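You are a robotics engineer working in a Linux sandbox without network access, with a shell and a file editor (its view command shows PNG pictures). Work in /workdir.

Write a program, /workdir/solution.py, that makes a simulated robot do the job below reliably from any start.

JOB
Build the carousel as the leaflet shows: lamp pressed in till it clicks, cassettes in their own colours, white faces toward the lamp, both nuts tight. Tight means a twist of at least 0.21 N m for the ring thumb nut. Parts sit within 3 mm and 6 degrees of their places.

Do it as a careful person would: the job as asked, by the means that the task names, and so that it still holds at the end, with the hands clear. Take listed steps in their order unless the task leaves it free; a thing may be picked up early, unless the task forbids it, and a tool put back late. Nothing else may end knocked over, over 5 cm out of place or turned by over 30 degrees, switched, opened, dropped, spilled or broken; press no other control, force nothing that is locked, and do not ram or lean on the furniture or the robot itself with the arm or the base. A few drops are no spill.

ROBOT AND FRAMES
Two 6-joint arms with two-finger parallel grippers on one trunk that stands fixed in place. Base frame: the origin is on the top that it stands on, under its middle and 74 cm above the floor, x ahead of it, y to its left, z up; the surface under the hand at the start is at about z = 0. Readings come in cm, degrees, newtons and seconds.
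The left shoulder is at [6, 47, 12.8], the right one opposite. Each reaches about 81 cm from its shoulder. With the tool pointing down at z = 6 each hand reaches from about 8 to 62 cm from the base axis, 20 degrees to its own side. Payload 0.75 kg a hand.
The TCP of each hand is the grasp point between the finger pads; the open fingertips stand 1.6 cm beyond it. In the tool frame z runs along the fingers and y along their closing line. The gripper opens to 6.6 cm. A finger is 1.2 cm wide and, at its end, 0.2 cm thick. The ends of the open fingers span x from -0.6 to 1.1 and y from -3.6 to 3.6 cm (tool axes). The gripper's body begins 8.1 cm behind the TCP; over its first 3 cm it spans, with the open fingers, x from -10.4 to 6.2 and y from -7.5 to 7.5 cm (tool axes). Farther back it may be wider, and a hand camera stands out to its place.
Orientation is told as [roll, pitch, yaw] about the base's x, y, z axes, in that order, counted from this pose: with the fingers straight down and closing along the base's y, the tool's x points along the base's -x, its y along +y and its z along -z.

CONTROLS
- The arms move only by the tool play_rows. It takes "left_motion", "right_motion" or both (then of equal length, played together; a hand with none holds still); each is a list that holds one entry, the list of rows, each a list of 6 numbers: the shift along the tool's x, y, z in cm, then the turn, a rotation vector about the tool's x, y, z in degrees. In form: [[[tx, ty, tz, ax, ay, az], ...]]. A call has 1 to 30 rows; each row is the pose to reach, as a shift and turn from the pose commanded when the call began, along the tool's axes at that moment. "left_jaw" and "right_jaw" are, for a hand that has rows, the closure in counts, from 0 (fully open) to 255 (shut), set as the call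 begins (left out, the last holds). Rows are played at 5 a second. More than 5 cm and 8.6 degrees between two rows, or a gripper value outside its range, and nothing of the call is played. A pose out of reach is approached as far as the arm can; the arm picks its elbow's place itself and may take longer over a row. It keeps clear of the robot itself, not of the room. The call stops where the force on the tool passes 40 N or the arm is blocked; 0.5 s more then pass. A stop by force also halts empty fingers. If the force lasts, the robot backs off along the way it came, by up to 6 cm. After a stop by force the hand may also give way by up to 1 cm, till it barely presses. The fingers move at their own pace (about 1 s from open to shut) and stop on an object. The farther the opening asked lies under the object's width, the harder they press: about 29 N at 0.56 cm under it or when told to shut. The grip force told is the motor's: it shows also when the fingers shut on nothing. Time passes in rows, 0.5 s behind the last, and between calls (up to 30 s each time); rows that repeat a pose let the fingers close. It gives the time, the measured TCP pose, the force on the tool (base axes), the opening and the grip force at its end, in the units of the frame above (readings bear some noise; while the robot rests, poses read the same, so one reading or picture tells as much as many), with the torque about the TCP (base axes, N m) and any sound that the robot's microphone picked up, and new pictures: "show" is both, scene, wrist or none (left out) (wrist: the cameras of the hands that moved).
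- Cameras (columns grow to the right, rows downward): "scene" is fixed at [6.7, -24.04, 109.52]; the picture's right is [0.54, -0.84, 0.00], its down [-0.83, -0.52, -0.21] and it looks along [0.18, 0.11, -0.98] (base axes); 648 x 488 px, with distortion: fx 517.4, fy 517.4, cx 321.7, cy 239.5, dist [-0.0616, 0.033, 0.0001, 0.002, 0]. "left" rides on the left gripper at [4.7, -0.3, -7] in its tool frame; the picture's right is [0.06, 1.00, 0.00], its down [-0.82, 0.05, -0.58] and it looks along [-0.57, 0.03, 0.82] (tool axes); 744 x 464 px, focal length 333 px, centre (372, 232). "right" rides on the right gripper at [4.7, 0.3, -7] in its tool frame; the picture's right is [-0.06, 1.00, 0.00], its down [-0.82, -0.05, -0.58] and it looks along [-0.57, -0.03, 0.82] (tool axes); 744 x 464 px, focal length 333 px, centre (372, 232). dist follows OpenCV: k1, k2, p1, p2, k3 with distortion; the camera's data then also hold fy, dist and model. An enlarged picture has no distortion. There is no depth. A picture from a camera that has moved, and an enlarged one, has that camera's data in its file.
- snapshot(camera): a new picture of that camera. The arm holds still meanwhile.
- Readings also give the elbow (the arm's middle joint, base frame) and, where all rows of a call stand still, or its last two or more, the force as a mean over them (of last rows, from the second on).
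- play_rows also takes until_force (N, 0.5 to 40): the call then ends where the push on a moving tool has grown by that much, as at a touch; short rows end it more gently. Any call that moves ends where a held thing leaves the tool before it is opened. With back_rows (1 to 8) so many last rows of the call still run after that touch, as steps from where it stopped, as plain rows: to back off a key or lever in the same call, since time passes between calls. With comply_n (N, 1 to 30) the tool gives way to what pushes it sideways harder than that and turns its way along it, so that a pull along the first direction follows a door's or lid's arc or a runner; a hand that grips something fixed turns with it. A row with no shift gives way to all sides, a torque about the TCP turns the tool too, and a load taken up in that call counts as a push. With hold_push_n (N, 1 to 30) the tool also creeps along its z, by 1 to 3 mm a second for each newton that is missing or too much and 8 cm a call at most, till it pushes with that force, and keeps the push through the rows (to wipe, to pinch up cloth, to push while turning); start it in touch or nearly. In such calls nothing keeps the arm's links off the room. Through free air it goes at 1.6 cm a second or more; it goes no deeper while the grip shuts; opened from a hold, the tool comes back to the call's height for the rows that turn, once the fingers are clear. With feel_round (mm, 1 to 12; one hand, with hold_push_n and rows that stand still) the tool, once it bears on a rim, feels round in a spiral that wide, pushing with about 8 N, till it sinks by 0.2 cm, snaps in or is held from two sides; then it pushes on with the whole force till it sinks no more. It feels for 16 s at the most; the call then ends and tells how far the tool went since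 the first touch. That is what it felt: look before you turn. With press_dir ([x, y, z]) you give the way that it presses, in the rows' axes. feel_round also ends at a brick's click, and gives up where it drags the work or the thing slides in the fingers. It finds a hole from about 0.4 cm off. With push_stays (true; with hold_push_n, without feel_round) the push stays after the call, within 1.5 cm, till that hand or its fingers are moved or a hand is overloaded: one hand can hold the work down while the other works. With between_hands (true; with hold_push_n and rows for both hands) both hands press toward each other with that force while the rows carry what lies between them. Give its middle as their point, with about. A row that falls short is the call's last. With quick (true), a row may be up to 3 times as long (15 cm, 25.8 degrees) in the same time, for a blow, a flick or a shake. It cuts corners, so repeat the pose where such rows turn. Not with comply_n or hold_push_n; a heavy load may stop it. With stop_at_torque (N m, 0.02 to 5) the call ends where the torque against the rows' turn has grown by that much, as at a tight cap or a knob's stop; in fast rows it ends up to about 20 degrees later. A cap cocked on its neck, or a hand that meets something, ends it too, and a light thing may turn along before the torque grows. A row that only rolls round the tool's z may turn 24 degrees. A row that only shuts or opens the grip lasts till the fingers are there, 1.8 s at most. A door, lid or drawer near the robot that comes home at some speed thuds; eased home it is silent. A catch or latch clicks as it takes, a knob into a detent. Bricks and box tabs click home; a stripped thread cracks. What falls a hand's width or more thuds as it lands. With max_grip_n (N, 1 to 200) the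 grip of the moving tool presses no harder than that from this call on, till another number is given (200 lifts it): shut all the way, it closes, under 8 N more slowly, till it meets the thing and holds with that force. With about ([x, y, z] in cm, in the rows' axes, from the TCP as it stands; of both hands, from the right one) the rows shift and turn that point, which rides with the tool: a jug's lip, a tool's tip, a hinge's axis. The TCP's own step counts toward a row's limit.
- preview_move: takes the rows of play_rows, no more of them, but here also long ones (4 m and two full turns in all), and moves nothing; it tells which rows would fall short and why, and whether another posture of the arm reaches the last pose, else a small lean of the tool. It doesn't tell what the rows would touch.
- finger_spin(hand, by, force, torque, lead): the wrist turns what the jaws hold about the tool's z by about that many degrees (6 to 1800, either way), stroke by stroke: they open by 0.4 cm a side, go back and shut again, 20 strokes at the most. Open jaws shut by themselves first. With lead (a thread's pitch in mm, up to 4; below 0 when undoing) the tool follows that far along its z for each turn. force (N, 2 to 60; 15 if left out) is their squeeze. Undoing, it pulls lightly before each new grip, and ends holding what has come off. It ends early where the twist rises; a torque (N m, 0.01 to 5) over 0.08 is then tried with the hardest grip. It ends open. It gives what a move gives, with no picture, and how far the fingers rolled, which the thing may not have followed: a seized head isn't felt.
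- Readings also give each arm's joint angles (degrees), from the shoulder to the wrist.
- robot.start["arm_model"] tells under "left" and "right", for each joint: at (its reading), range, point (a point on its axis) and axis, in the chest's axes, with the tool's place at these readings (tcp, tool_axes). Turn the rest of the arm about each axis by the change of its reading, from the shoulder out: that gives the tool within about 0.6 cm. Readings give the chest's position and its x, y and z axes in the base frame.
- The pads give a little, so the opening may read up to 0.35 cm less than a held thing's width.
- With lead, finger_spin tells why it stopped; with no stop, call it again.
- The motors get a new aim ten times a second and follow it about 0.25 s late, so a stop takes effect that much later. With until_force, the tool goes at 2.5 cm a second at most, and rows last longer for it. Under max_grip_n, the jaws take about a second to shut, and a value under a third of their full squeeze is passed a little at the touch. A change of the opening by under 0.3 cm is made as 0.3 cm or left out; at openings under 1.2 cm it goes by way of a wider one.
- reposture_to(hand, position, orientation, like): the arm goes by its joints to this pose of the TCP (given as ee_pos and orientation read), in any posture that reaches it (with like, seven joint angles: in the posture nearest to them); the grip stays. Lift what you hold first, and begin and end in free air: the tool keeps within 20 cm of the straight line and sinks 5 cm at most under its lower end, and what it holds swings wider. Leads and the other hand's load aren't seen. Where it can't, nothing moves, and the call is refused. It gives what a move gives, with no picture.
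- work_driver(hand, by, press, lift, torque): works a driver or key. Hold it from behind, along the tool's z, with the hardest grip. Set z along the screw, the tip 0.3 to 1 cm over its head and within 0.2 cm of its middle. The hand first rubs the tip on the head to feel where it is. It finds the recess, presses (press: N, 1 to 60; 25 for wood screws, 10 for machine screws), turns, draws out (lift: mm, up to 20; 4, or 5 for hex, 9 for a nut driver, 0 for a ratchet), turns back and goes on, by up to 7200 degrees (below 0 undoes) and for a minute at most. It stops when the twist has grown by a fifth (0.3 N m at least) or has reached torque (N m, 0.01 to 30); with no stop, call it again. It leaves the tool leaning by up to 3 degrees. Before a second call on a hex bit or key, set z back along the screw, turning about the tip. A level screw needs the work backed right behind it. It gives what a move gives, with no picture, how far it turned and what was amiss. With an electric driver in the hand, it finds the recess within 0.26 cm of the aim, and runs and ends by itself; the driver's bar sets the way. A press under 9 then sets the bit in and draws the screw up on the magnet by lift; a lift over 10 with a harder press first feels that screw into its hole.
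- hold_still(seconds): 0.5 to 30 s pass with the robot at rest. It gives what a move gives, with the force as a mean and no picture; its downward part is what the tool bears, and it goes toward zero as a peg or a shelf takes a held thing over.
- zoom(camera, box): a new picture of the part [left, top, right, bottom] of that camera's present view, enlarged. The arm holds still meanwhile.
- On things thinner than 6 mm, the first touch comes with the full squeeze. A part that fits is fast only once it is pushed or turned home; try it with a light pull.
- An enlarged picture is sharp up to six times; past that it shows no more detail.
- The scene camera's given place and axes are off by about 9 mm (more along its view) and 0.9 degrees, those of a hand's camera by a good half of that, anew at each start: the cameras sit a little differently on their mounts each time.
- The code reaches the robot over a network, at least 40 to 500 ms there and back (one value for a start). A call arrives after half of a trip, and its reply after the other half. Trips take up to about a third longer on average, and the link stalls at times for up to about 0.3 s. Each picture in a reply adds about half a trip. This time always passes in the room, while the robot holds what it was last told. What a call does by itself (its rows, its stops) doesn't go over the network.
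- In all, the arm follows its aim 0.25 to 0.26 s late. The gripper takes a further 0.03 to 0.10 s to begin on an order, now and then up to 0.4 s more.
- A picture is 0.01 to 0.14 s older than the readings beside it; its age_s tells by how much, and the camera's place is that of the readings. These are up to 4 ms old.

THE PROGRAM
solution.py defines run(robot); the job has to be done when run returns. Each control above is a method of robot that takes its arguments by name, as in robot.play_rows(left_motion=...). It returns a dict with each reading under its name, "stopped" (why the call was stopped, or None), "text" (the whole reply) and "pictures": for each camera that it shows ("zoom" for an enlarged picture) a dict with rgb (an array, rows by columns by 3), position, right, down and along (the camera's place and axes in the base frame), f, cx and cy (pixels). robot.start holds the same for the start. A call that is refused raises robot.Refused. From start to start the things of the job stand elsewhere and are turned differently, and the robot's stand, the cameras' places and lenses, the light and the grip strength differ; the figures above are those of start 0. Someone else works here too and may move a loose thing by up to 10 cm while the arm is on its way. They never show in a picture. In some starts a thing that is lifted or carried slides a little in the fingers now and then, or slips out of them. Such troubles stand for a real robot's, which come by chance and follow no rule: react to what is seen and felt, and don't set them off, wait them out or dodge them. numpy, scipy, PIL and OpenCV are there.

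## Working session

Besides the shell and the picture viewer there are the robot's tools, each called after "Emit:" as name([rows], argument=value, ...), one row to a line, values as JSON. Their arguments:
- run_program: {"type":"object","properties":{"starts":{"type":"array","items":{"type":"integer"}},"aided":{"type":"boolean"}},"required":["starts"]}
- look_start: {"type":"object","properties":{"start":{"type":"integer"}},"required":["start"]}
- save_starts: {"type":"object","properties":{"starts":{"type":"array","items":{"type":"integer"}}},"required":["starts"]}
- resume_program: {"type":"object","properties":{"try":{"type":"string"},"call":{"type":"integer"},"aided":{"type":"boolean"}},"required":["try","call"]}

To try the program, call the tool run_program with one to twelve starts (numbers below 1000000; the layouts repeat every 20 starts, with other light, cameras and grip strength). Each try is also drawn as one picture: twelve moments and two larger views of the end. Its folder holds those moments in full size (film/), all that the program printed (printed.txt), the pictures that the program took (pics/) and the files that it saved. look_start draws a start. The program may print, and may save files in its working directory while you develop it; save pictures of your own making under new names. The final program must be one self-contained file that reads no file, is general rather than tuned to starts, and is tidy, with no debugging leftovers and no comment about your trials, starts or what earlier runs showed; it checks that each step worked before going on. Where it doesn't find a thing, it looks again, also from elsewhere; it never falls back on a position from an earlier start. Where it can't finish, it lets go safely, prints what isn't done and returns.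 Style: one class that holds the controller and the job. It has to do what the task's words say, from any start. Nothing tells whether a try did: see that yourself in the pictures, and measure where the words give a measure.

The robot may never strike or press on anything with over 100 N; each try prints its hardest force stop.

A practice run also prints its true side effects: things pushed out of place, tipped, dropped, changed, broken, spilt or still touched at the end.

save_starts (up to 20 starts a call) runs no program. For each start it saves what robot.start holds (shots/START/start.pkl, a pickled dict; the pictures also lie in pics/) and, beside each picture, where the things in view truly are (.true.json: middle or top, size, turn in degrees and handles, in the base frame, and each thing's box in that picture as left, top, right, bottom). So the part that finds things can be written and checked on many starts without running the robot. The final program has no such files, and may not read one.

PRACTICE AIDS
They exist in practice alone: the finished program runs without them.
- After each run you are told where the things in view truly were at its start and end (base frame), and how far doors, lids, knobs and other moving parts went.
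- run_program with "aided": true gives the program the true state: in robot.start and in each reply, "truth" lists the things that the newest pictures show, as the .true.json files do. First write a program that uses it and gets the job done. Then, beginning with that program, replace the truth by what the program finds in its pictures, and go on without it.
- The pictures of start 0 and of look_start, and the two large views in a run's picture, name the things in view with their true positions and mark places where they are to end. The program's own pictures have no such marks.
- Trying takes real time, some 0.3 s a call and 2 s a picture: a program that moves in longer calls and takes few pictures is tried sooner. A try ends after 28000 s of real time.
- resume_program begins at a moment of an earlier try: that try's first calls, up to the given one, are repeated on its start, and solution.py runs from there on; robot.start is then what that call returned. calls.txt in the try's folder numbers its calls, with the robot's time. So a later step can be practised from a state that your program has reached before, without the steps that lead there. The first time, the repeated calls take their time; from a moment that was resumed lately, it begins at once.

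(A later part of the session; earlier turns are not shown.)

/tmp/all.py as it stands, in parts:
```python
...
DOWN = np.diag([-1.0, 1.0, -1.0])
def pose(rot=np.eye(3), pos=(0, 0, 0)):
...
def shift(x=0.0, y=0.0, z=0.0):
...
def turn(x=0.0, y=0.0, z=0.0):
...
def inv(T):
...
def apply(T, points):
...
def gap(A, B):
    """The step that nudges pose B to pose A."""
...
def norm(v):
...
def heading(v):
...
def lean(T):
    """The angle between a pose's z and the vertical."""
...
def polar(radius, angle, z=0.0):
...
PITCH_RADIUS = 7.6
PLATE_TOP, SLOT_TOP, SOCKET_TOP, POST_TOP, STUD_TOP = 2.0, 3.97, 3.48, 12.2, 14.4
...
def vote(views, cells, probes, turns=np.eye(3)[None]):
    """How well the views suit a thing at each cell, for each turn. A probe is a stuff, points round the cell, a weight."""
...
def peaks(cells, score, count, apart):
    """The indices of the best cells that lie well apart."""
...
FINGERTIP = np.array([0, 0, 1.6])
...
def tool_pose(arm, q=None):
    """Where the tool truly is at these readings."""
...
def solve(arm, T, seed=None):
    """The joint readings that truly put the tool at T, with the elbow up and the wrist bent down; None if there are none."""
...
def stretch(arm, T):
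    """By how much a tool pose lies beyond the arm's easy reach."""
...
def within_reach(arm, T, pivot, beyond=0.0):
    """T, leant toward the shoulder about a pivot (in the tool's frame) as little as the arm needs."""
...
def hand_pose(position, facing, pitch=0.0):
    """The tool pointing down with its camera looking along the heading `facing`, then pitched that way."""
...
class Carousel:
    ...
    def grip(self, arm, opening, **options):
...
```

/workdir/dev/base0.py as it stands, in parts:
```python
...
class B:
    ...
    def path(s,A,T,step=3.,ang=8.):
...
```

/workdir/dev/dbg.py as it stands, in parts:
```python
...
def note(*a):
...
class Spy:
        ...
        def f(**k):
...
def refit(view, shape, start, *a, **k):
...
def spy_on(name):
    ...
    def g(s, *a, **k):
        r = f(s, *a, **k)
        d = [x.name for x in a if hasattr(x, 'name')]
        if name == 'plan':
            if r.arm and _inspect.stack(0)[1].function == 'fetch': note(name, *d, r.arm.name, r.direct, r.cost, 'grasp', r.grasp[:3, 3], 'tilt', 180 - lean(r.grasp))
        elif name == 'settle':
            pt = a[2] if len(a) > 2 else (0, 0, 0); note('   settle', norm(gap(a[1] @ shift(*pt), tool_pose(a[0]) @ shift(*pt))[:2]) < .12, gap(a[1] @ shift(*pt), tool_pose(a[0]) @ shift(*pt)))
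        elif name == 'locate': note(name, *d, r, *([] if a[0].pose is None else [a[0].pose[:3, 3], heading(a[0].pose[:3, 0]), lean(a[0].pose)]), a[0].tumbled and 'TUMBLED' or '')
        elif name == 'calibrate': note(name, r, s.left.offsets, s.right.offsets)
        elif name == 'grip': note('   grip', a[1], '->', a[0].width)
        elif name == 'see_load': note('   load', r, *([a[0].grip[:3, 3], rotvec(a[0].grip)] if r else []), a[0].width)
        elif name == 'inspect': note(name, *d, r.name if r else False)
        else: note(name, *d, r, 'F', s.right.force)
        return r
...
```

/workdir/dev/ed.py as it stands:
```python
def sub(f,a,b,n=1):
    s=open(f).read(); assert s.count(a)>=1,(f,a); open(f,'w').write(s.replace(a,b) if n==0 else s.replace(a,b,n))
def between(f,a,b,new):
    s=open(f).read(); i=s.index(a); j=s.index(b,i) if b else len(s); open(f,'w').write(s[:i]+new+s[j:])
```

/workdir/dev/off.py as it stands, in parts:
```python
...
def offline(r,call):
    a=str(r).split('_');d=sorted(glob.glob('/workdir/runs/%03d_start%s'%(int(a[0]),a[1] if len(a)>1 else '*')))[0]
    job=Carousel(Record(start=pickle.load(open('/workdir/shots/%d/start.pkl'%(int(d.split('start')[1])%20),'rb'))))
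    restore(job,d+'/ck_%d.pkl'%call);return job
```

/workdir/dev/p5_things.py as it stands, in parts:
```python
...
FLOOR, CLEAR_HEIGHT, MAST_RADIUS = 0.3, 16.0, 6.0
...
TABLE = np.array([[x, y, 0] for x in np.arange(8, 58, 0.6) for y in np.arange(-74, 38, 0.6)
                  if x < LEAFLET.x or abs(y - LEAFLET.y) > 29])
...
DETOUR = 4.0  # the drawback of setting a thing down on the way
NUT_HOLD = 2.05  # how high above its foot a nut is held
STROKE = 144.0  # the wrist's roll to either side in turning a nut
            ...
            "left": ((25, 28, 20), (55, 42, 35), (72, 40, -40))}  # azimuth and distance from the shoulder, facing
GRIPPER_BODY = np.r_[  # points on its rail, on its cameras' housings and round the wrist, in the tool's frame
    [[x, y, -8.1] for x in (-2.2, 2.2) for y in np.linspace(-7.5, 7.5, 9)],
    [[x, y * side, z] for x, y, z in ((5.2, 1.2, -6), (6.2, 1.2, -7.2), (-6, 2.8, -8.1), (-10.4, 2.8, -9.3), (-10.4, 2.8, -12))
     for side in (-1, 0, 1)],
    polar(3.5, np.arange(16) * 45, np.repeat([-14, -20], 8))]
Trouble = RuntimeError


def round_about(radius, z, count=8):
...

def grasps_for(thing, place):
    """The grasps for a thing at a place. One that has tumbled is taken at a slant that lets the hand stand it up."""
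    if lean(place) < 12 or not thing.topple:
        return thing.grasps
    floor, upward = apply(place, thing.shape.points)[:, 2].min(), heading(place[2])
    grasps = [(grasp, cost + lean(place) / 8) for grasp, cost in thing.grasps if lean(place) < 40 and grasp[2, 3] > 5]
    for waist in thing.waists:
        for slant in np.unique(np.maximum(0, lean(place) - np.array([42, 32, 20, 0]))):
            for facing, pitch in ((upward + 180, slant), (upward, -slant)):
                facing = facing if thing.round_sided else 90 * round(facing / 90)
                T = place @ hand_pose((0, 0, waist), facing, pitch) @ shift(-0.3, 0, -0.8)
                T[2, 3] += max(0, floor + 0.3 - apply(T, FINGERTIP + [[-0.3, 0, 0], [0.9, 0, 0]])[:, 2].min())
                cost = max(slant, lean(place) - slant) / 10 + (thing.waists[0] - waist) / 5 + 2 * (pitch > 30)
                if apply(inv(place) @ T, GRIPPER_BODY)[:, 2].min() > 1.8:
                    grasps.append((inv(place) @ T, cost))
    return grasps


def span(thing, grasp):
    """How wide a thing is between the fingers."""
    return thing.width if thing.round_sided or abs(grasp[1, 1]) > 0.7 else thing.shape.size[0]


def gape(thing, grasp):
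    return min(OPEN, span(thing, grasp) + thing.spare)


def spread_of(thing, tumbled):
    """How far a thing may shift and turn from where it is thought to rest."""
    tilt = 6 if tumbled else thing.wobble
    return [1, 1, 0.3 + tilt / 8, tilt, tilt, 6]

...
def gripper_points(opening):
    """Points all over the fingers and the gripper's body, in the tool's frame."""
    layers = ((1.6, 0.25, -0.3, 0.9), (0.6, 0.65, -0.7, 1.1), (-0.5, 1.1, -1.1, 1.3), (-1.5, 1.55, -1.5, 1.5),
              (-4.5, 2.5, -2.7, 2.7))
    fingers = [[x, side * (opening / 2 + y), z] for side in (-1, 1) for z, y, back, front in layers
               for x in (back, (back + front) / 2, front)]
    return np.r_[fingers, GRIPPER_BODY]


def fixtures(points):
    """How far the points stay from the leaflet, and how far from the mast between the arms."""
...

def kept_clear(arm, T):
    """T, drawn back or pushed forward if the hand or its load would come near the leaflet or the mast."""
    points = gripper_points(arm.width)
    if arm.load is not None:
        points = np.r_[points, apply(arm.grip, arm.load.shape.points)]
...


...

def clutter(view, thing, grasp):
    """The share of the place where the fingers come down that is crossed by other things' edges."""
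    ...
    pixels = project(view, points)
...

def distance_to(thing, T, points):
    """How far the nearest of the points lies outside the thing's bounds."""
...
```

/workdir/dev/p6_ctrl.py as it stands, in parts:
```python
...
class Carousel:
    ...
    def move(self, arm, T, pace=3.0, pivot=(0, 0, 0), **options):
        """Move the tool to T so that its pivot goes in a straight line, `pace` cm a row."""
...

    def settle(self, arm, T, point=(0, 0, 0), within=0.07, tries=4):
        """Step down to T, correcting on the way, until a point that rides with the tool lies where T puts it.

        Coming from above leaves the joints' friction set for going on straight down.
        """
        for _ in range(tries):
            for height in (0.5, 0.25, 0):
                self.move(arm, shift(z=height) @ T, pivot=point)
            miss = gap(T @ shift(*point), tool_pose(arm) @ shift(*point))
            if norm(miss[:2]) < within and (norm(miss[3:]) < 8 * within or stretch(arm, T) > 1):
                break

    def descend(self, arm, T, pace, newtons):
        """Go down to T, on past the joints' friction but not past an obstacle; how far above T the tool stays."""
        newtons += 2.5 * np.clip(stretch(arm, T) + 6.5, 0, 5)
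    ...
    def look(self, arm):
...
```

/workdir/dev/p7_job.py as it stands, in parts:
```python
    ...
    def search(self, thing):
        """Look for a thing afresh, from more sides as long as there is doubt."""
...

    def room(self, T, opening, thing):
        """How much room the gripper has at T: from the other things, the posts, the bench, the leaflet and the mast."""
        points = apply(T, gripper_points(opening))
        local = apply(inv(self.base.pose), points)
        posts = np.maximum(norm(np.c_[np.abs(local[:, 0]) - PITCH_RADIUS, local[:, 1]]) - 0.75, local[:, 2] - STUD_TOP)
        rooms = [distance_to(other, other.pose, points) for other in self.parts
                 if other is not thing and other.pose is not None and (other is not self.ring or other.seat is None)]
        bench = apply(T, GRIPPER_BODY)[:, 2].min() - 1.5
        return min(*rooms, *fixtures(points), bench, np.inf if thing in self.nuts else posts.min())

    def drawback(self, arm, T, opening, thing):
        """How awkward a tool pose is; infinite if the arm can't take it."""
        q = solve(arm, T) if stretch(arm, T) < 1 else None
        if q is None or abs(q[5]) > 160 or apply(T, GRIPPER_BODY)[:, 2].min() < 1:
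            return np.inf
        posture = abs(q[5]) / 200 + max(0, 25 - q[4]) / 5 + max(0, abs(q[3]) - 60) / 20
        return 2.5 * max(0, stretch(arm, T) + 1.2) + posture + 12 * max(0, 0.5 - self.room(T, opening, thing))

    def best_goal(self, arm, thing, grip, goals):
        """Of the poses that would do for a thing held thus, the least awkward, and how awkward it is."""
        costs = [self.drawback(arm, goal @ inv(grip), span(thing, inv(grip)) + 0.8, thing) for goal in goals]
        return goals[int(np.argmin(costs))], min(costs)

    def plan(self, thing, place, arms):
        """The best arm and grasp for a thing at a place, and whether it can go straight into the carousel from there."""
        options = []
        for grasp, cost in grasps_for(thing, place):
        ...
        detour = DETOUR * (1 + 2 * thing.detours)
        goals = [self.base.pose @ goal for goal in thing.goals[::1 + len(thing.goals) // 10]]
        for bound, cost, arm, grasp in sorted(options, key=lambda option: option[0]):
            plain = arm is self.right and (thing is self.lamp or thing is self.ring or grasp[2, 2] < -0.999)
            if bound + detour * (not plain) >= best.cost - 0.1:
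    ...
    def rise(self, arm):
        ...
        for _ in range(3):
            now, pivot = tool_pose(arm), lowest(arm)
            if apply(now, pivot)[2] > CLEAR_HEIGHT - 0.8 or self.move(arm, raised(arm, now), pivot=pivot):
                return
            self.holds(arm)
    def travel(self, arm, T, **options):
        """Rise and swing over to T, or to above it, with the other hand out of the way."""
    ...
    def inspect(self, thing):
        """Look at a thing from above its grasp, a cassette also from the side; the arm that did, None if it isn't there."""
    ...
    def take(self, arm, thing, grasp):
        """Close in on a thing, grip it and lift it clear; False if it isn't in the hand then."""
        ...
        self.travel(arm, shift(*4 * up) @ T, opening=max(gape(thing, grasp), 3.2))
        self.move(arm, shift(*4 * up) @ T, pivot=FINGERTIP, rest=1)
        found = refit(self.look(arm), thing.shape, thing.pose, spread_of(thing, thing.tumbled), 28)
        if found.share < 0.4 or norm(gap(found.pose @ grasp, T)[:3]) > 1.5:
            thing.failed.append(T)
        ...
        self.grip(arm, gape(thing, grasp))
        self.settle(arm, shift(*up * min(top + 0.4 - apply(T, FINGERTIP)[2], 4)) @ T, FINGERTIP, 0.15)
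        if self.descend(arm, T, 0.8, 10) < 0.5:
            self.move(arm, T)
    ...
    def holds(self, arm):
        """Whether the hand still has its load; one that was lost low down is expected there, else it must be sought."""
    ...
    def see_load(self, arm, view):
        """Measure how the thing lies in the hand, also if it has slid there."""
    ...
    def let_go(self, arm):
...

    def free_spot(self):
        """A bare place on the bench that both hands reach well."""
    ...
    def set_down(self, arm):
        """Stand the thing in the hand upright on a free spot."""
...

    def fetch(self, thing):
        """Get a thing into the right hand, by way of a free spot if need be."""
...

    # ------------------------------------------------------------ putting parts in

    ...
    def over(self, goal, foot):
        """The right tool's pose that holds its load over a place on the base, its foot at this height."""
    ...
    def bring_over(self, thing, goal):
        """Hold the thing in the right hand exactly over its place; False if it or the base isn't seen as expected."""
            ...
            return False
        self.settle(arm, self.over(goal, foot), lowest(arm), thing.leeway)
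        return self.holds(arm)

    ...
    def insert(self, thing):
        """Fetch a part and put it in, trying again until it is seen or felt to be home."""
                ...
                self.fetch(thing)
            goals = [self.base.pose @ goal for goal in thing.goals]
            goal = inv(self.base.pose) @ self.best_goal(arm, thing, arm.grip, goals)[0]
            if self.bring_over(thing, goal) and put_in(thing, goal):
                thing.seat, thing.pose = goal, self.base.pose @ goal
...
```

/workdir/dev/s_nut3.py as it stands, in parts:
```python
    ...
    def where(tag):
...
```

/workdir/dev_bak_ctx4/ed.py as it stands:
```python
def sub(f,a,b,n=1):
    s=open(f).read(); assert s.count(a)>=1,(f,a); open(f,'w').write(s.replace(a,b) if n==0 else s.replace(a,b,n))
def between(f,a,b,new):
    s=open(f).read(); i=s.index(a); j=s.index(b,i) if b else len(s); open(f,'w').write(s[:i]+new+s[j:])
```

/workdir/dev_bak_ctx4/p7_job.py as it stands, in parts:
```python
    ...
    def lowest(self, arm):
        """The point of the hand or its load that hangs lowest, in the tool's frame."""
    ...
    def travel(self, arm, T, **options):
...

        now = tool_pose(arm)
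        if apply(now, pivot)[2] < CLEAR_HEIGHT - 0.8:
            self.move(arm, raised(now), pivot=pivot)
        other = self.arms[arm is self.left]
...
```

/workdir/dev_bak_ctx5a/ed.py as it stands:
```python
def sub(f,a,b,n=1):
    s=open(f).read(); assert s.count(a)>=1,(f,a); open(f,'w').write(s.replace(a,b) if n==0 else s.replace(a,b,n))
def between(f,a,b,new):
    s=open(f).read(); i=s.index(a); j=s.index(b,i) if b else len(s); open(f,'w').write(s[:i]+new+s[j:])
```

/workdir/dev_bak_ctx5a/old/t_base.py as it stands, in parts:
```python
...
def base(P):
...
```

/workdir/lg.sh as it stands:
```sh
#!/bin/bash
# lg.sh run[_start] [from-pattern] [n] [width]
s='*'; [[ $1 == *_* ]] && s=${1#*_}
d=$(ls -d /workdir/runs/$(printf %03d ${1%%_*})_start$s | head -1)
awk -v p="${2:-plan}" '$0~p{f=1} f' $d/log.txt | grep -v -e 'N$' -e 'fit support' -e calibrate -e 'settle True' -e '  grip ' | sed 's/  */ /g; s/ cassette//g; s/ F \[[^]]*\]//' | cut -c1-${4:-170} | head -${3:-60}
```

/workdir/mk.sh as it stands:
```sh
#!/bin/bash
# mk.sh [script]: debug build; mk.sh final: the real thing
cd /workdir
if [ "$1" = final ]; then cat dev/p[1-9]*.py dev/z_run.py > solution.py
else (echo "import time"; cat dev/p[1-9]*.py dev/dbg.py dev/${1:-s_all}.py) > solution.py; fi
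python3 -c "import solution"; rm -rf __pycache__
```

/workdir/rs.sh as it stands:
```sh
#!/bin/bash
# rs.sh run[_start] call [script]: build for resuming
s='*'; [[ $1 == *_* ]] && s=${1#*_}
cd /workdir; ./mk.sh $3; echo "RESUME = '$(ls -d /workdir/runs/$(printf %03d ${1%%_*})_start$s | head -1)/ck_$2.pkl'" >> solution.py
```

View /workdir/runs/032_start21/film.png

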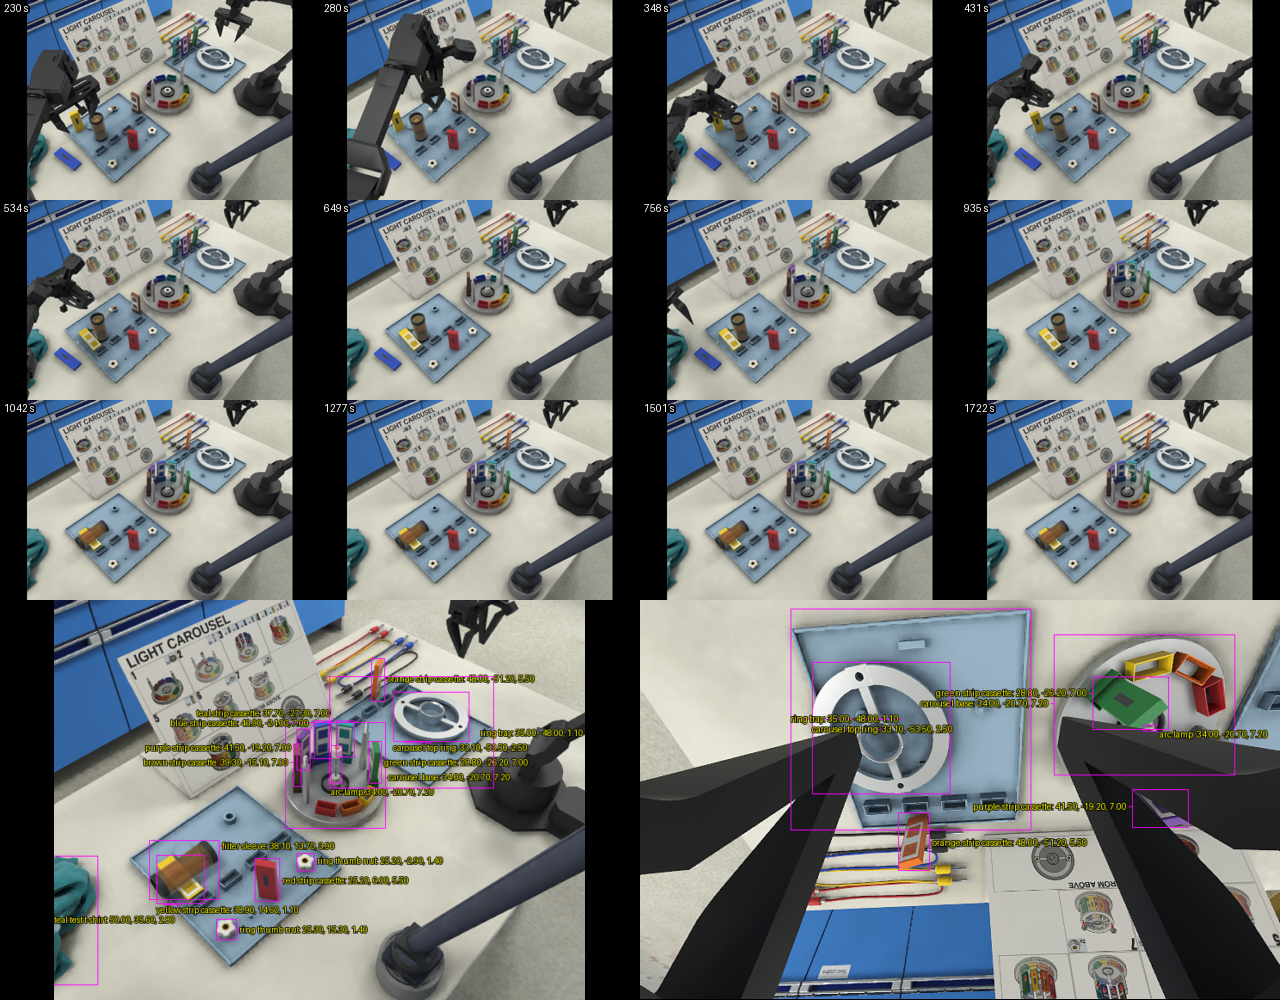

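```bash
cd /workdir/dev; cat > t12.py <<'E'
from off import *
for r in sys.argv[1:]:
    a=r.split('_');d=glob.glob('/workdir/runs/%03d_start%s'%(int(a[0]),a[1]))[0];out=[]
    for c in sorted(int(f.split('_')[-1][:-4]) for f in glob.glob(d+'/ck_*.pkl')):
        job=offline(r,c);t=next(p for p in job.parts if p.seat is None)
        if t.pose is None: continue
        p=job.plan(t,t.pose,job.arms)
        if p.arm is None: out.append(t.name[:4]+' NONE');continue
        room=job.room(t.pose@p.grasp,gape(t,p.grasp),t)
        g=p.grasp if p.direct else t.grasps[0][0]
        goal,c2=job.best_goal(job.right,t,inv(g),[job.base.pose@x for x in t.goals]);r2=job.room(goal@g,span(t,g)+0.8,t)
        if room<0.45 or r2<0.3 or p.cost>9: out.append('%s %.1f room %.2f goal %.2f'%(t.name[:5],p.cost,room,r2))
    print(r,*out,sep=' | ')
E
python3 t12.py 28_13 28_14 28_15 28_16 29_17 > /tmp/o1 & python3 t12.py 29_18 29_19 29_3 29_8 29_10; wait; cat /tmp/o1
```

```text
29_18
29_19 | orang 13.7 room 2.52 goal 1.82
29_3 | purpl 5.0 room 0.18 goal 2.55
29_8
29_10
28_13
28_14
28_15 | teal  5.7 room 0.07 goal 1.96
28_16
29_17
```

```bash
cd /workdir/dev && python3 - <<'E'
from ed import *
f='p5_things.py'
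between(f,'GRIPPER_BODY = ','Trouble = ','''GRIPPER_BODY = np.r_[  # points on its rail, on its cameras' housings and round the wrist, in the tool's frame
    [[x, y, z] for x in (-2.2, 2.2) for y in np.linspace(-7.5, 7.5, 9) for z in (-8.1, -10.5)],
    [[x, y * side, z] for side in (-1, 0, 1) for x, y, z in (
        (5.2, 1.2, -6), (6.2, 1.2, -7.2), (5.2, 1.2, -9), (-4, 2.8, -8.1), (-6, 2.8, -8.1), (-8.2, 2.8, -8.7),
        (-10.4, 2.8, -9.3), (-10.4, 2.8, -12))],
    polar(3.5, np.arange(40) * 45, np.repeat([-12.5, -15, -17.5, -20, -22.5], 8))]
''')
sub(f,'''              (-4.5, 2.5, -2.7, 2.7))''','''              (-3, 2, -2.1, 2.1), (-4.5, 2.5, -2.7, 2.7), (-6.3, 2.5, -2.7, 2.7))''')
sub(f,'''NUT_HOLD = ''','''TOUCH = -0.1  # the room at which the gripper surely touches something
NUT_HOLD = ''')
f='p6_ctrl.py'
between(f,'    def settle(','    def descend','''    def settle(self, arm, T, point=(0, 0, 0), within=0.07, tries=4):
        """Step down to T until a point that rides with the tool lies where T puts it; False if the arm was stopped.

        Coming from above leaves the joints' friction set for going on straight down.
        """
        for _ in range(tries):
            if not all(self.move(arm, shift(z=height) @ T, pivot=point) for height in (0.5, 0.25, 0)):
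                return False
            miss = gap(T @ shift(*point), tool_pose(arm) @ shift(*point))
            if norm(miss[:2]) < within and (norm(miss[3:]) < 8 * within or stretch(arm, T) > 1):
                break
        return True

''')
f='p7_job.py'
between(f,'    def room(','    def best_goal','''    def room(self, T, opening, thing):
        """The gripper's room at T from all that is fixed or built, and a list of its room from each loose part."""
        points = apply(T, gripper_points(opening))
        local, body = apply(inv(self.base.pose), points), apply(inv(self.base.pose) @ T, GRIPPER_BODY)
        posts = np.maximum(norm(np.c_[np.abs(local[:, 0]) - PITCH_RADIUS, local[:, 1]]) - 0.75, local[:, 2] - STUD_TOP)
        ground = body[:, 2] - np.where(norm(body[:, :2]) < 11, SLOT_TOP, 1.2)
        rooms = [(distance_to(part, part.pose, points), part) for part in self.parts
                 if part is not thing and part is not self.ring and part.pose is not None]
        fixed = [*fixtures(points), ground.min(), *(room for room, part in rooms if part.seat is not None)]
        if thing not in self.nuts:
            fixed.append(posts.min())
        return min(fixed), [(room, part) for room, part in rooms if part.seat is None]

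    def drawback(self, arm, T, opening, thing):
        """How awkward a tool pose is; infinite if the arm can't take it."""
        q = solve(arm, T) if stretch(arm, T) < 1 else None
        if q is None or abs(q[5]) > 160:
            return np.inf
        fixed, loose = self.room(T, opening, thing)
        if fixed < TOUCH:
            return np.inf
        posture = abs(q[5]) / 200 + max(0, 25 - q[4]) / 5 + max(0, abs(q[3]) - 60) / 20
        cramped = sum(20 if room < TOUCH else 12 * max(0, 0.5 - room) for room, _ in [(fixed, None), *loose])
        return 2.5 * max(0, stretch(arm, T) + 1.2) + posture + cramped

''')
sub(f,'''        self.move(arm, shift(*4 * up) @ T, pivot=FINGERTIP, rest=1)
        found = refit(self.look(arm), thing.shape, thing.pose, spread_of(thing, thing.tumbled), 28)
        if found.share < 0.4 or''','''        arrived = self.move(arm, shift(*4 * up) @ T, pivot=FINGERTIP, rest=1)
        found = refit(self.look(arm), thing.shape, thing.pose, spread_of(thing, thing.tumbled), 28)
        if not arrived or found.share < 0.4 or''')
sub(f,'''        self.settle(arm, shift(*up * min(top + 0.4 - apply(T, FINGERTIP)[2], 4)) @ T, FINGERTIP, 0.15)
        if self.descend(arm, T, 0.8, 10) < 0.5:''','''        above = shift(*up * min(top + 0.4 - apply(T, FINGERTIP)[2], 4)) @ T
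        if self.settle(arm, above, FINGERTIP, 0.15) and self.descend(arm, T, 0.8, 10) < 0.5:''')
between(f,'    def fetch(','    # ------------------------------------------------------------ putting parts in','''    def fetch(self, thing, aside=False):
        """Get a thing into the right hand, by way of a free spot if need be; with `aside`, only to a free spot."""
        for _ in range(14):
            if thing.pose is None:
                self.search(thing)
            arm = self.inspect(thing)
            if arm is None:
                thing.not_at.append(apply(thing.pose, thing.shape.middle))
                thing.pose = None
                continue
            plan = self.plan(thing, thing.pose, [arm])
            if plan.arm is None:
                continue
            loose = self.room(thing.pose @ plan.grasp, gape(thing, plan.grasp), thing)[1]
            in_the_way = [part for room, part in loose if room < TOUCH]
            if in_the_way and aside:
                break
            if in_the_way:
                self.fetch(in_the_way[0], aside=True)
            elif self.take(arm, thing, plan.grasp):
                if aside or not plan.direct:
                    self.set_down(arm)
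                if aside or plan.direct:
                    return
        raise Trouble(f"the {thing.name} could not be picked up")

''')
sub(f,'''        self.settle(arm, self.over(goal, foot), lowest(arm), thing.leeway)
        return self.holds(arm)''','''        return self.settle(arm, self.over(goal, foot), lowest(arm), thing.leeway) and self.holds(arm)''')
sub('t12.py',"room=job.room(t.pose@p.grasp,gape(t,p.grasp),t)","mn=lambda r:min([r[0]]+[x[0] for x in r[1]]);room=mn(job.room(t.pose@p.grasp,gape(t,p.grasp),t))")
sub('t12.py',"r2=job.room(goal@g,span(t,g)+0.8,t)","r2=mn(job.room(goal@g,span(t,g)+0.8,t))")
E
time python3 t12.py 28_13 28_14 28_15 28_16 29_17 > /tmp/o1 & python3 t12.py 29_18 29_19 29_3 29_8 29_10; wait; cat /tmp/o1
```

```text
29_18
29_19 | orang 13.7 room 2.92 goal 1.82
29_3 | purpl 5.0 room 0.18 goal 2.55
29_8
29_10
28_13
28_14
28_15 | teal  5.7 room 0.07 goal 1.96
28_16
29_17
real	0m7.043s
user	0m6.499s
sys	0m0.416s
```

```bash
cd /workdir/dev && python3 - <<'E'
from ed import *
f='p7_job.py'
sub(f,'''            goals = [self.base.pose @ goal for goal in thing.goals]
            goal = inv(self.base.pose) @ self.best_goal(arm, thing, arm.grip, goals)[0]
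            if self.bring_over(thing, goal) and put_in(thing, goal):''','''            goal, cost = self.best_goal(arm, thing, arm.grip, thing.goals)
            if cost == np.inf:
                self.set_down(arm)
            elif self.bring_over(thing, goal) and put_in(thing, goal):''')
sub(f,'''        """Of the poses that would do for a thing held thus, the least awkward, and how awkward it is."""
        costs = [self.drawback(arm, goal @ inv(grip), span(thing, inv(grip)) + 0.8, thing) for goal in goals]''','''        """Of the places on the base that would do for a thing held thus, the least awkward, and how awkward it is."""
        opening = span(thing, inv(grip)) + 0.8
        costs = [self.drawback(arm, self.base.pose @ goal @ inv(grip), opening, thing) for goal in goals]''')
sub(f,"goals = [self.base.pose @ goal for goal in thing.goals[::1 + len(thing.goals) // 10]]","goals = thing.goals[::1 + len(thing.goals) // 10]")
sub('t12.py',"goal,c2=job.best_goal(job.right,t,inv(g),[job.base.pose@x for x in t.goals]);","goal,c2=job.best_goal(job.right,t,inv(g),t.goals);goal=job.base.pose@goal;")
E
cd ..; ./rs.sh 30_21 166
```

```text
(no output)
```

Emit:
resume_program(try="runs/030_start21", call=166)

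```text
start 21: the program ran to its end; ended at 502 s after 150 calls; force stops 0; side effects: none; picture: runs/033_start21/film.png
truly, at the start (base frame, cm): carousel base middle [34.0, -20.7, 7.2], turned -97.0 degrees; red strip cassette middle [25.4, 6.0, 5.5], turned 31.0 degrees; orange strip cassette middle [48.0, -51.2, 5.5], turned -72.0 degrees; yellow strip cassette middle [45.2, 14.6, 5.5], turned 79.0 degrees; green strip cassette middle [47.5, -55.6, 5.6], turned -32.0 degrees; teal strip cassette middle [48.4, -42.3, 5.5], turned -88.0 degrees; blue strip cassette middle [33.8, 19.5, 5.0], turned 176.0 degrees; purple strip cassette middle [44.8, -45.0, 5.5], turned -90.0 degrees; brown strip cassette middle [36.5, -5.5, 5.5], turned -171.0 degrees; filter sleeve middle [37.7, 10.9, 6.1], turned -139.0 degrees; carousel top ring middle [33.2, -53.5, 2.5], turned -173.0 degrees; arc lamp middle [43.3, -0.4, 5.7], turned -91.0 degrees; ring thumb nut middle [25.6, 15.3, 1.4], turned 0.0 degrees; ring thumb nut middle [25.7, -2.8, 1.4], turned -118.0 degrees; lamp tray middle [34.9, 5.7, 1.1], turned -91.0 degrees; light carousel leaflet middle [62.6, -19.6, 13.3], turned -91.0 degrees
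truly, at the end (base frame, cm): carousel base middle [34.0, -20.7, 7.2], turned -97.0 degrees; red strip cassette middle [26.2, 0.2, 2.0], turned -139.0 degrees; orange strip cassette middle [48.0, -51.2, 5.5], turned -72.0 degrees; yellow strip cassette middle [45.2, 14.6, 5.5], turned 79.0 degrees; green strip cassette middle [47.4, -55.6, 5.5], turned -34.0 degrees; teal strip cassette middle [48.4, -42.3, 5.5], turned -88.0 degrees; blue strip cassette middle [38.3, 24.5, 0.6], turned 98.0 degrees; purple strip cassette middle [45.6, -45.1, 5.8], turned -90.0 degrees; brown strip cassette middle [36.5, -5.5, 5.5], turned -171.0 degrees; filter sleeve middle [37.3, 11.0, 6.1], turned -135.0 degrees; carousel top ring middle [33.1, -53.5, 2.5], turned -173.0 degrees; arc lamp middle [15.2, -5.4, 5.1], turned 44.0 degrees; ring thumb nut middle [25.5, 15.4, 1.4], turned 0.0 degrees; ring thumb nut middle [25.3, -2.9, 1.4], turned -118.0 degrees; ring tray middle [35.0, -48.0, 1.1], turned -90.0 degrees; teal test t-shirt middle [50.0, 35.6, 2.8], its own corners (two of the hem, then the upper outer ends) [[56.3, 33.8, 0.2], [53.4, 42.5, 0.2], [50.4, 45.2, 0.1], [54.4, 27.4, 0.1]], the middle of its top edge [40.0, 37.7, 0.2], 20% lying open
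Stopped, because the right arm can't reach [ 33. -24.  25.]. Not done: lamp, brown cassette, purple cassette, blue cassette, teal cassette, green cassette, yellow cassette, orange cassette, red cassette, filter sleeve, top ring, first nut, second nut.
```

```bash
cd /workdir && ./lg.sh 33 CHECK 70 150
```

```text
 166 0.0 CHECKPOINT
 183 256.6 locate lamp False [43.22 0.11 3. ] 87.71 91.57 TUMBLED
 197 284.7 locate lamp False [43.06 0.16 2.83] -3.18 89.93 TUMBLED
 211 311.2 locate lamp False [43.05 0.03 2.87] 90.51 93.45 TUMBLED
 211 311.2 search lamp None
 213 323.8 fit inspect v19 lamp 0.73 [ 0.07 -0.06 0.85 -2.74 0.23 0.12]
 213 323.8 inspect lamp left
 213 323.8 plan lamp left False 38.05 grasp [0.91 0. 9.2 ] tilt 96.15
 216 326.9 fit take v20 lamp 0.77 [ 0.18 0.12 -0.36 2.41 -1.58 0.75]
 221 332.7 descend left 0.00
 224 336.0 take left lamp True
 224 336.0 free_spot [12.2 -0.2 0. ]
 230 349.5 fit see_load v21 lamp 0.73 [-0.21 -0.17 0.08 -0.57 0.05 -0.15]
 230 349.5 load True [9.22 0.07 0.02] [ 120.24 0.64 -133.38] 1.74
 231 350.9 < play_rows the left wrist leant on something, up to 47 N | hardest press of base, trunk or arm so far: 47 N | stops so far: 1 | stopped in
 231 350.9 settle False [-0.14 0.44 -6.86 7.29 2.61 -0.43]
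 232 352.1 < play_rows the left wrist leant on something, up to 9 N | hardest press of base, trunk or arm so far: 47 N | stops so far: 1 | stopped in 
 234 354.5 set_down left None
 238 366.4 fit inspect v22 lamp 0.38 [-0.44 -1.77 -0.21 -0.05 -0.04 -0.06]
 238 366.4 inspect lamp right
 238 366.4 plan lamp right True 0.06 grasp [0. 0. 9.6] tilt 0.00
 241 368.8 fit take v23 lamp 0.24 [-0.1 1.37 -0.88 0.5 0.06 1.79]
 241 368.8 take right lamp False
 243 371.0 fit inspect v24 lamp 0.24 [ 1.24 0.17 -0.11 0.04 -0.07 1.74]
 243 371.0 inspect lamp False
 261 398.1 locate lamp False [ 58.12 -61.4 6.18] 96.17 88.48 TUMBLED
 275 426.2 locate lamp False [12.29 -0.93 1.03] -96.06 88.77 TUMBLED
 289 452.5 locate lamp False [12.29 -0.93 1.03] -96.06 88.77 TUMBLED
 289 452.5 search lamp None
 291 464.9 fit inspect v44 lamp 0.66 [ 0.19 0.15 0.32 -2.33 1.55 0.26]
 291 464.9 inspect lamp right
 291 464.9 plan lamp right True 11.41 grasp [ 0.95 -0.01 9.28] tilt 91.24
 294 467.8 fit take v45 lamp 0.75 [-0.02 -0.08 0.52 -1.07 -1.78 0.22]
 298 471.8 settle False [ 0.12 0.01 -0.24 -0.05 -0.16 0.04]
 299 473.5 descend right 0.00
 302 477.1 take right lamp True
 304 479.5 free_spot [15.2 -5.6 0. ]
 307 485.5 fit see_load v46 lamp 0.76 [-0.15 0.2 0.02 -0.19 0.23 -0.07]
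 307 485.5 load True [9.21 0.02 0.92] [ 125.87 -0.17 -128.12] 1.74
 311 490.6 < play_rows hardest press of base, trunk or arm so far: 47 N | stops so far: 1 | stopped in row 6 (right hand): FORCE; 
 313 493.0 set_down right None
 316 501.5 real 159.81 MB 245
```

View /workdir/runs/033_start21/film.png

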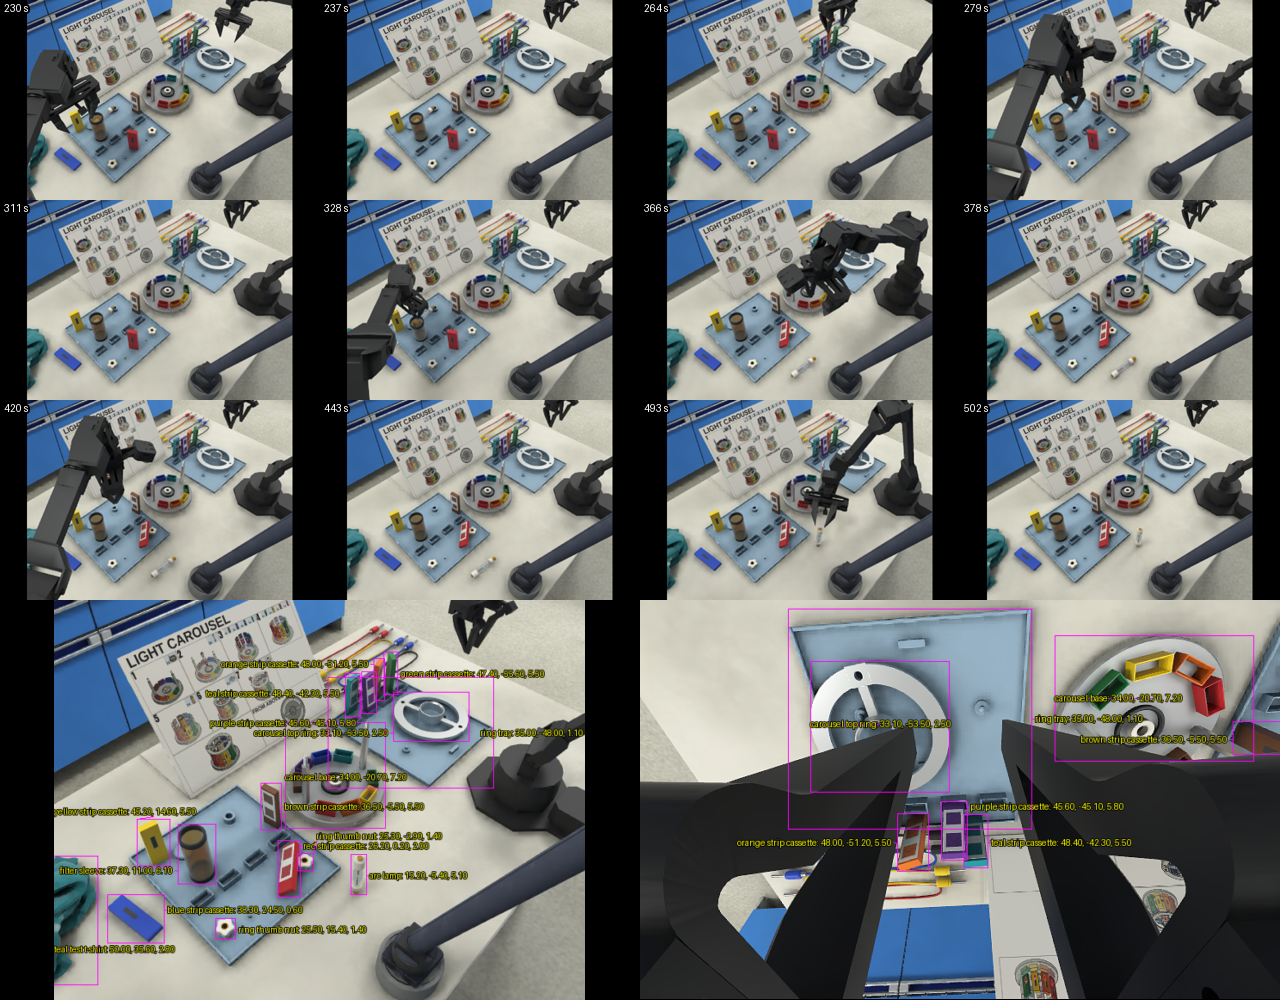

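```bash
cd /workdir/dev && python3 - <<'E'
from ed import *
f='p5_things.py'
between(f,'def grasps_for','def span(','''def grasps_for(thing, place):
    """The grasps for a thing at a place. One that has tumbled is best taken at a slant that lets the hand stand it up."""
    if lean(place) < 12 or not thing.topple:
        return thing.grasps
    floor, upward = apply(place, thing.shape.points)[:, 2].min(), heading(place[2])
    grasps = [(grasp, cost + lean(place) / 8) for grasp, cost in thing.grasps if lean(place) < 40 and grasp[2, 3] > 5]
    for waist in thing.waists:
        for slant in np.unique(np.maximum(0, lean(place) - np.array([42, 32, 20, 0]))):
            for facing, pitch in ((upward + 180, slant), (upward, -slant)):
                facing = facing if thing.round_sided else 90 * round(facing / 90)
                T = place @ hand_pose((0, 0, waist), facing, pitch) @ shift(-0.3, 0, -0.8)
                T[2, 3] += max(0, floor + 0.3 - apply(T, FINGERTIP + [[-0.3, 0, 0], [0.9, 0, 0]])[:, 2].min())
                effort = max(slant, lean(place) - slant) / 10 if stands_up(inv(T) @ place) else 14 + (lean(place) - slant) / 10
                grasps.append((inv(place) @ T, effort + (thing.waists[0] - waist) / 5 + 2 * (pitch > 30)))
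    return grasps


def stands_up(grip):
    """Whether a thing held thus can be stood upright with the hand well above the bench."""
    return lean(grip) > 115 and apply(inv(grip), GRIPPER_BODY)[:, 2].min() > 2


def resting(thing, grip):
    """How a thing held thus is put on the bench at the origin: upright if it can be, else flat."""
    if stands_up(grip):
        return np.eye(4)
    T = pose(DOWN) @ turn(y=np.degrees(np.arctan(grip[2, 2] / grip[0, 2]))) @ grip
    return shift(*-apply(T, thing.shape.middle)[:2], -apply(T, thing.shape.points)[:, 2].min()) @ T


''')
between(f,'def kept_clear','def clutter','''def carried_points(arm, T):
    """Points all over the hand and its load, with the tool at T."""
    load = [] if arm.load is None else [apply(arm.grip, arm.load.shape.points)]
    return apply(T, np.concatenate([gripper_points(arm.width), *load]))


def headroom(arm, T):
    """By how much the hand and its load are higher than is needed to pass over everything on the bench."""
    return carried_points(arm, T)[:, 2].min() - CLEAR_HEIGHT


def kept_clear(arm, T):
    """T, drawn back or pushed forward if the hand or its load would come near the leaflet or the mast."""
    leaflet, mast = fixtures(carried_points(arm, T))
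    return shift(x=max(0, 2 - mast) - max(0, 3 - leaflet)) @ T


def raised(arm, T):
    """T, lifted above everything on the bench."""
    return within_reach(arm, kept_clear(arm, shift(z=max(0, -headroom(arm, T))) @ T), lowest(arm))


''')
f='p7_job.py'
sub(f,'''            now, pivot = tool_pose(arm), lowest(arm)
            if apply(now, pivot)[2] > CLEAR_HEIGHT - 0.8 or self.move(arm, raised(arm, now), pivot=pivot):
''','''            now = tool_pose(arm)
            if headroom(arm, now) > -0.8 or self.move(arm, raised(arm, now), pivot=lowest(arm)):
''')
sub(f,"plain = arm is self.right and (thing is self.lamp or thing is self.ring or grasp[2, 2] < -0.999)","plain = arm is self.right and lean(grasp) > (139 if thing is self.lamp or thing is self.ring else 177.5)")
between(f,'    def free_spot(','    def fetch(','''    def free_spots(self):
        """Bare places on the bench that both hands reach well, the best first."""
        far = np.max([norm(TABLE[:, :2] - arm.shoulder[:2]) for arm in self.arms], 0)
        near = (far < 54) & (TABLE[:, 0] > MAST_RADIUS + 6)
        cells, disc = TABLE[near], np.r_[round_about(1, 0), round_about(2.4, 0, 16), round_about(3.6, 0, 24)]
        cost = 20 * vote(self.views, cells, [("edge", disc, 1)])[0] + far[near] / 4
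        for other in self.parts + [self.base]:
            if other.pose is not None and all(other is not arm.load for arm in self.arms):
                radius = np.ptp(apply(other.pose, other.shape.points)[:, :2], axis=0).max() / 2
                cost += 3 * np.maximum(0, 6 + radius - norm(cells[:, :2] - apply(other.pose, other.shape.middle)[:2]))
        return cells[peaks(cells, cost.max() + 1 - cost, 4, 3)]

    def resting_place(self, arm):
        """Where to put the thing in the hand so that it is easily taken up again."""
        thing, grasp, options = arm.load, inv(arm.grip), []
        for spot in self.free_spots():
            for yaw in range(0, 360, 30):
                place = shift(*spot) @ turn(z=yaw) @ resting(thing, arm.grip)
                cost = self.drawback(arm, place @ grasp, gape(thing, grasp), thing)
                if cost < np.inf and solve(arm, raised(arm, place @ grasp)) is not None:
                    any_way = thing.round_sided and stands_up(arm.grip)
                    options.append((cost + (0 if any_way else self.plan(thing, place, [self.right]).cost), place))
            if any(cost < 15 for cost, _ in options):
                break
        if not options:
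            raise Trouble(f"there is no room to put the {thing.name} down")
        return min(options, key=lambda option: option[0])[1]

    def set_down(self, arm):
        """Put the thing in the hand on a free spot."""
        thing, place = arm.load, self.resting_place(arm)
        self.travel(arm, place @ inv(arm.grip))
        if self.holds(arm):
            self.move(arm, shift(z=3) @ place @ inv(arm.grip), pivot=lowest(arm), rest=1)
            self.see_load(arm, self.look(arm))
        if self.holds(arm):
            self.settle(arm, shift(z=0.6) @ place @ inv(arm.grip), tries=1)
            self.move(arm, shift(z=-0.6) @ place @ inv(arm.grip), 0.15, until_force=4)
            self.let_go(arm)
        thing.tumbled, thing.detours = lean(place) > 12, thing.detours + 1

''')
sub('dbg.py',' free_spot ',' resting_place ')
sub('dbg.py',"        elif name == 'inspect':","        elif name == 'resting_place': note(name, r[:3, 3], lean(r))\n        elif name == 'inspect':")
E
python3 - <<'E'
import sys;sys.path.insert(0,'/workdir/dev')
from off import *
j=offline('30_21',166);print(j.left.wrist)
E
cd ..; ./rs.sh 30_21 166
```

```text
[ -0.01   0.   -19.98]
```

Emit:
resume_program(try="runs/030_start21", call=166)

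```text
start 21: the program ran to its end; ended at 1474 s after 847 calls; force stops 0; side effects: none; picture: runs/034_start21/film.png
truly, at the start (base frame, cm): carousel base middle [34.0, -20.7, 7.2], turned -97.0 degrees; red strip cassette middle [25.4, 6.0, 5.5], turned 31.0 degrees; orange strip cassette middle [48.0, -51.2, 5.5], turned -72.0 degrees; yellow strip cassette middle [45.2, 14.6, 5.5], turned 79.0 degrees; green strip cassette middle [47.5, -55.6, 5.6], turned -32.0 degrees; teal strip cassette middle [48.4, -42.3, 5.5], turned -88.0 degrees; blue strip cassette middle [33.8, 19.5, 5.0], turned 176.0 degrees; purple strip cassette middle [44.8, -45.0, 5.5], turned -90.0 degrees; brown strip cassette middle [36.5, -5.5, 5.5], turned -171.0 degrees; filter sleeve middle [37.7, 10.9, 6.1], turned -139.0 degrees; carousel top ring middle [33.2, -53.5, 2.5], turned -173.0 degrees; arc lamp middle [43.3, -0.4, 5.7], turned -91.0 degrees; ring thumb nut middle [25.6, 15.3, 1.4], turned 0.0 degrees; ring thumb nut middle [25.7, -2.8, 1.4], turned -118.0 degrees; lamp tray middle [34.9, 5.7, 1.1], turned -91.0 degrees; light carousel leaflet middle [62.6, -19.6, 13.3], turned -91.0 degrees
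truly, at the end (base frame, cm): carousel base middle [34.0, -20.6, 7.2], turned -97.0 degrees; red strip cassette middle [30.4, -14.0, 7.0], turned 29.0 degrees; orange strip cassette middle [27.1, -17.4, 7.0], turned 65.0 degrees; yellow strip cassette middle [26.6, -22.0, 7.0], turned 100.0 degrees; green strip cassette middle [28.9, -26.2, 7.0], turned 137.0 degrees; teal strip cassette middle [37.7, -27.2, 7.0], turned -151.0 degrees; blue strip cassette middle [40.9, -23.9, 7.0], turned -115.0 degrees; purple strip cassette middle [41.5, -19.2, 7.0], turned -80.0 degrees; brown strip cassette middle [39.3, -15.1, 7.0], turned -43.0 degrees; filter sleeve middle [34.0, -20.7, 7.6], turned 165.0 degrees; carousel top ring middle [34.1, -20.7, 13.4], turned -97.0 degrees; ring thumb nut middle [35.0, -13.1, 13.8], turned -8.0 degrees; ring thumb nut middle [33.1, -28.2, 13.8], turned -168.0 degrees; ring tray middle [35.0, -48.0, 1.1], turned -90.0 degrees; teal test t-shirt middle [50.0, 35.6, 2.8], its own corners (two of the hem, then the upper outer ends) [[56.3, 33.8, 0.2], [53.4, 42.5, 0.2], [50.4, 45.2, 0.1], [54.4, 27.4, 0.1]], the middle of its top edge [40.0, 37.7, 0.2], 20% lying open; black coupling middle [51.5, -47.3, 0.9], turned 148.0 degrees
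The carousel is built.
```

```bash
cd /workdir && cp -r dev dev_bak_ctx6a; ./lg.sh 34 CHECK 48 130; python3 an.py 34 20; ./rs.sh 30_24 163
```

```text
 166 0.0 CHECKPOINT
 183 256.5 locate lamp False [43.23 0.05 2.91] 50.41 90.41 TUMBLED
 197 284.2 locate lamp False [ 25.76 -22.47 4.6 ] -163.85 87.33 TUMBLED
 211 310.6 locate lamp False [43.07 0. 2.72] 82.25 91.37 TUMBLED
 211 310.6 search lamp None
 213 322.8 fit inspect v19 lamp 0.76 [ 0.06 0.01 0.09 0.34 -0.01 0.14]
 213 322.8 inspect lamp left
 213 322.8 plan lamp left False 34.94 grasp [ 0.94 -0. 8.68] tilt 91.04
 216 325.9 fit take v20 lamp 0.74 [ 0.11 0.14 -0.04 0.54 -1.05 0.26]
 224 334.2 descend left 0.00
 227 337.7 take left lamp True
 227 337.7 resting_place [7.79 2.36 0.94] 90.00
 232 347.5 fit see_load v21 lamp 0.73 [ 0.02 -0.07 0.05 0.33 0.36 0.46]
 232 347.5 load True [-8.68 0.04 0.72] [ 0.59 88.31 0.04] 1.74
 235 350.9 settle False [ 0.17 0.05 0.17 0.07 -0.21 0.06]
 236 352.7 < play_rows stopped in row 3 (left hand): FORCE; 
 238 355.1 set_down left None
 244 371.7 fit inspect v22 lamp 0.71 [ 0.05 0.38 0.06 0.17 0.38 -0.27]
 244 371.7 inspect lamp right
 244 371.7 plan lamp right False 33.83 grasp [ 1.15 -0. 9.3 ] tilt 48.63
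 247 376.1 fit take v23 lamp 0.71 [ 0.07 -0.09 -0.01 -0.38 -0.65 0.03]
 252 381.2 descend right 0.00
 255 384.8 take right lamp True
 255 384.8 resting_place [12.2 -0.2 0. ] 0.00
 260 394.2 fit see_load v24 lamp 0.75 [ 0.03 0.03 -0.21 0.2 -0.6 0.03]
 260 394.2 load True [-6.25 0. 7.11] [ 0.1 130.96 -0. ] 1.74
 264 399.1 < play_rows stopped in row 6 (right hand): FORCE; 
 266 401.5 set_down right None
 269 406.5 fit inspect v25 lamp 0.76 [ 0.11 -0.09 -0.14 -0.13 -0.1 0.25]
 269 406.5 inspect lamp right
 269 406.5 plan lamp right True 0.07 grasp [0. 0. 9.6] tilt 0.00
 272 408.9 fit take v26 lamp 0.73 [-0.04 0.04 0.2 0.34 0.04 -0.15]
 277 414.5 descend right 0.00
 280 418.1 take right lamp True
 283 422.3 fit see_load v27 lamp 0.73 [-0.05 0.08 -0.14 0.48 0.57 -0.03]
 283 422.3 load True [-0.19 0.11 9.59] [ 109. -142.71 1.1 ] 1.74
 283 422.3 fit see_base v27 base 0.75 [ 0.02 -0.02 -0.03 -0.13 0.06 0.07]
 286 425.7 fit see_base v28 base 0.76 [ 0.02 0.01 0.01 0.42 -0.5 -0.03]
 286 425.7 fit bring_over v28 lamp 0.75 [-0. 0. 0. 0.01 0. 0. ]
 298 438.1 settle False [ 0.06 -0.23 -0.08 -0.4 0.07 0.01]
 298 438.1 bring_over lamp True
 299 440.0 descend right 0.00
 299 440.0 lower lamp True
 300 440.0 fit see_base v29 base 0.73 [-0.01 0.03 0.04 -0.22 0.3 -0. ]
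 300 440.0 fit in_place v29 lamp 0.72 [-0. -0.02 -0.01 -0.05 -0.04 -0.24]
 300 440.0 in_place lamp True
 302 443.6 push right None
 304 446.5 push right None
== 034_start21 1013 1474.0 real 736.46 MB 248 11
   183 locate lamp False [43.23 0.05 2.91] 50.41 90.41 TUMBLED
   197 locate lamp False [ 25.76 -22.47 4.6 ] -163.85 87.33 TUMBLED
   211 locate lamp False [43.07 0. 2.72] 82.25 91.37 TUMBLED
   211 search lamp None
   356 search purple None
   400 search blue None
   533 fit see_load v75 yellow 0.88 [-0.0 0.1 -0.4 0.6 -0.1 0.2]
   641 search filter sleeve None
   715 search top ring None
   761 search first nut None
   884 search second nut None
```

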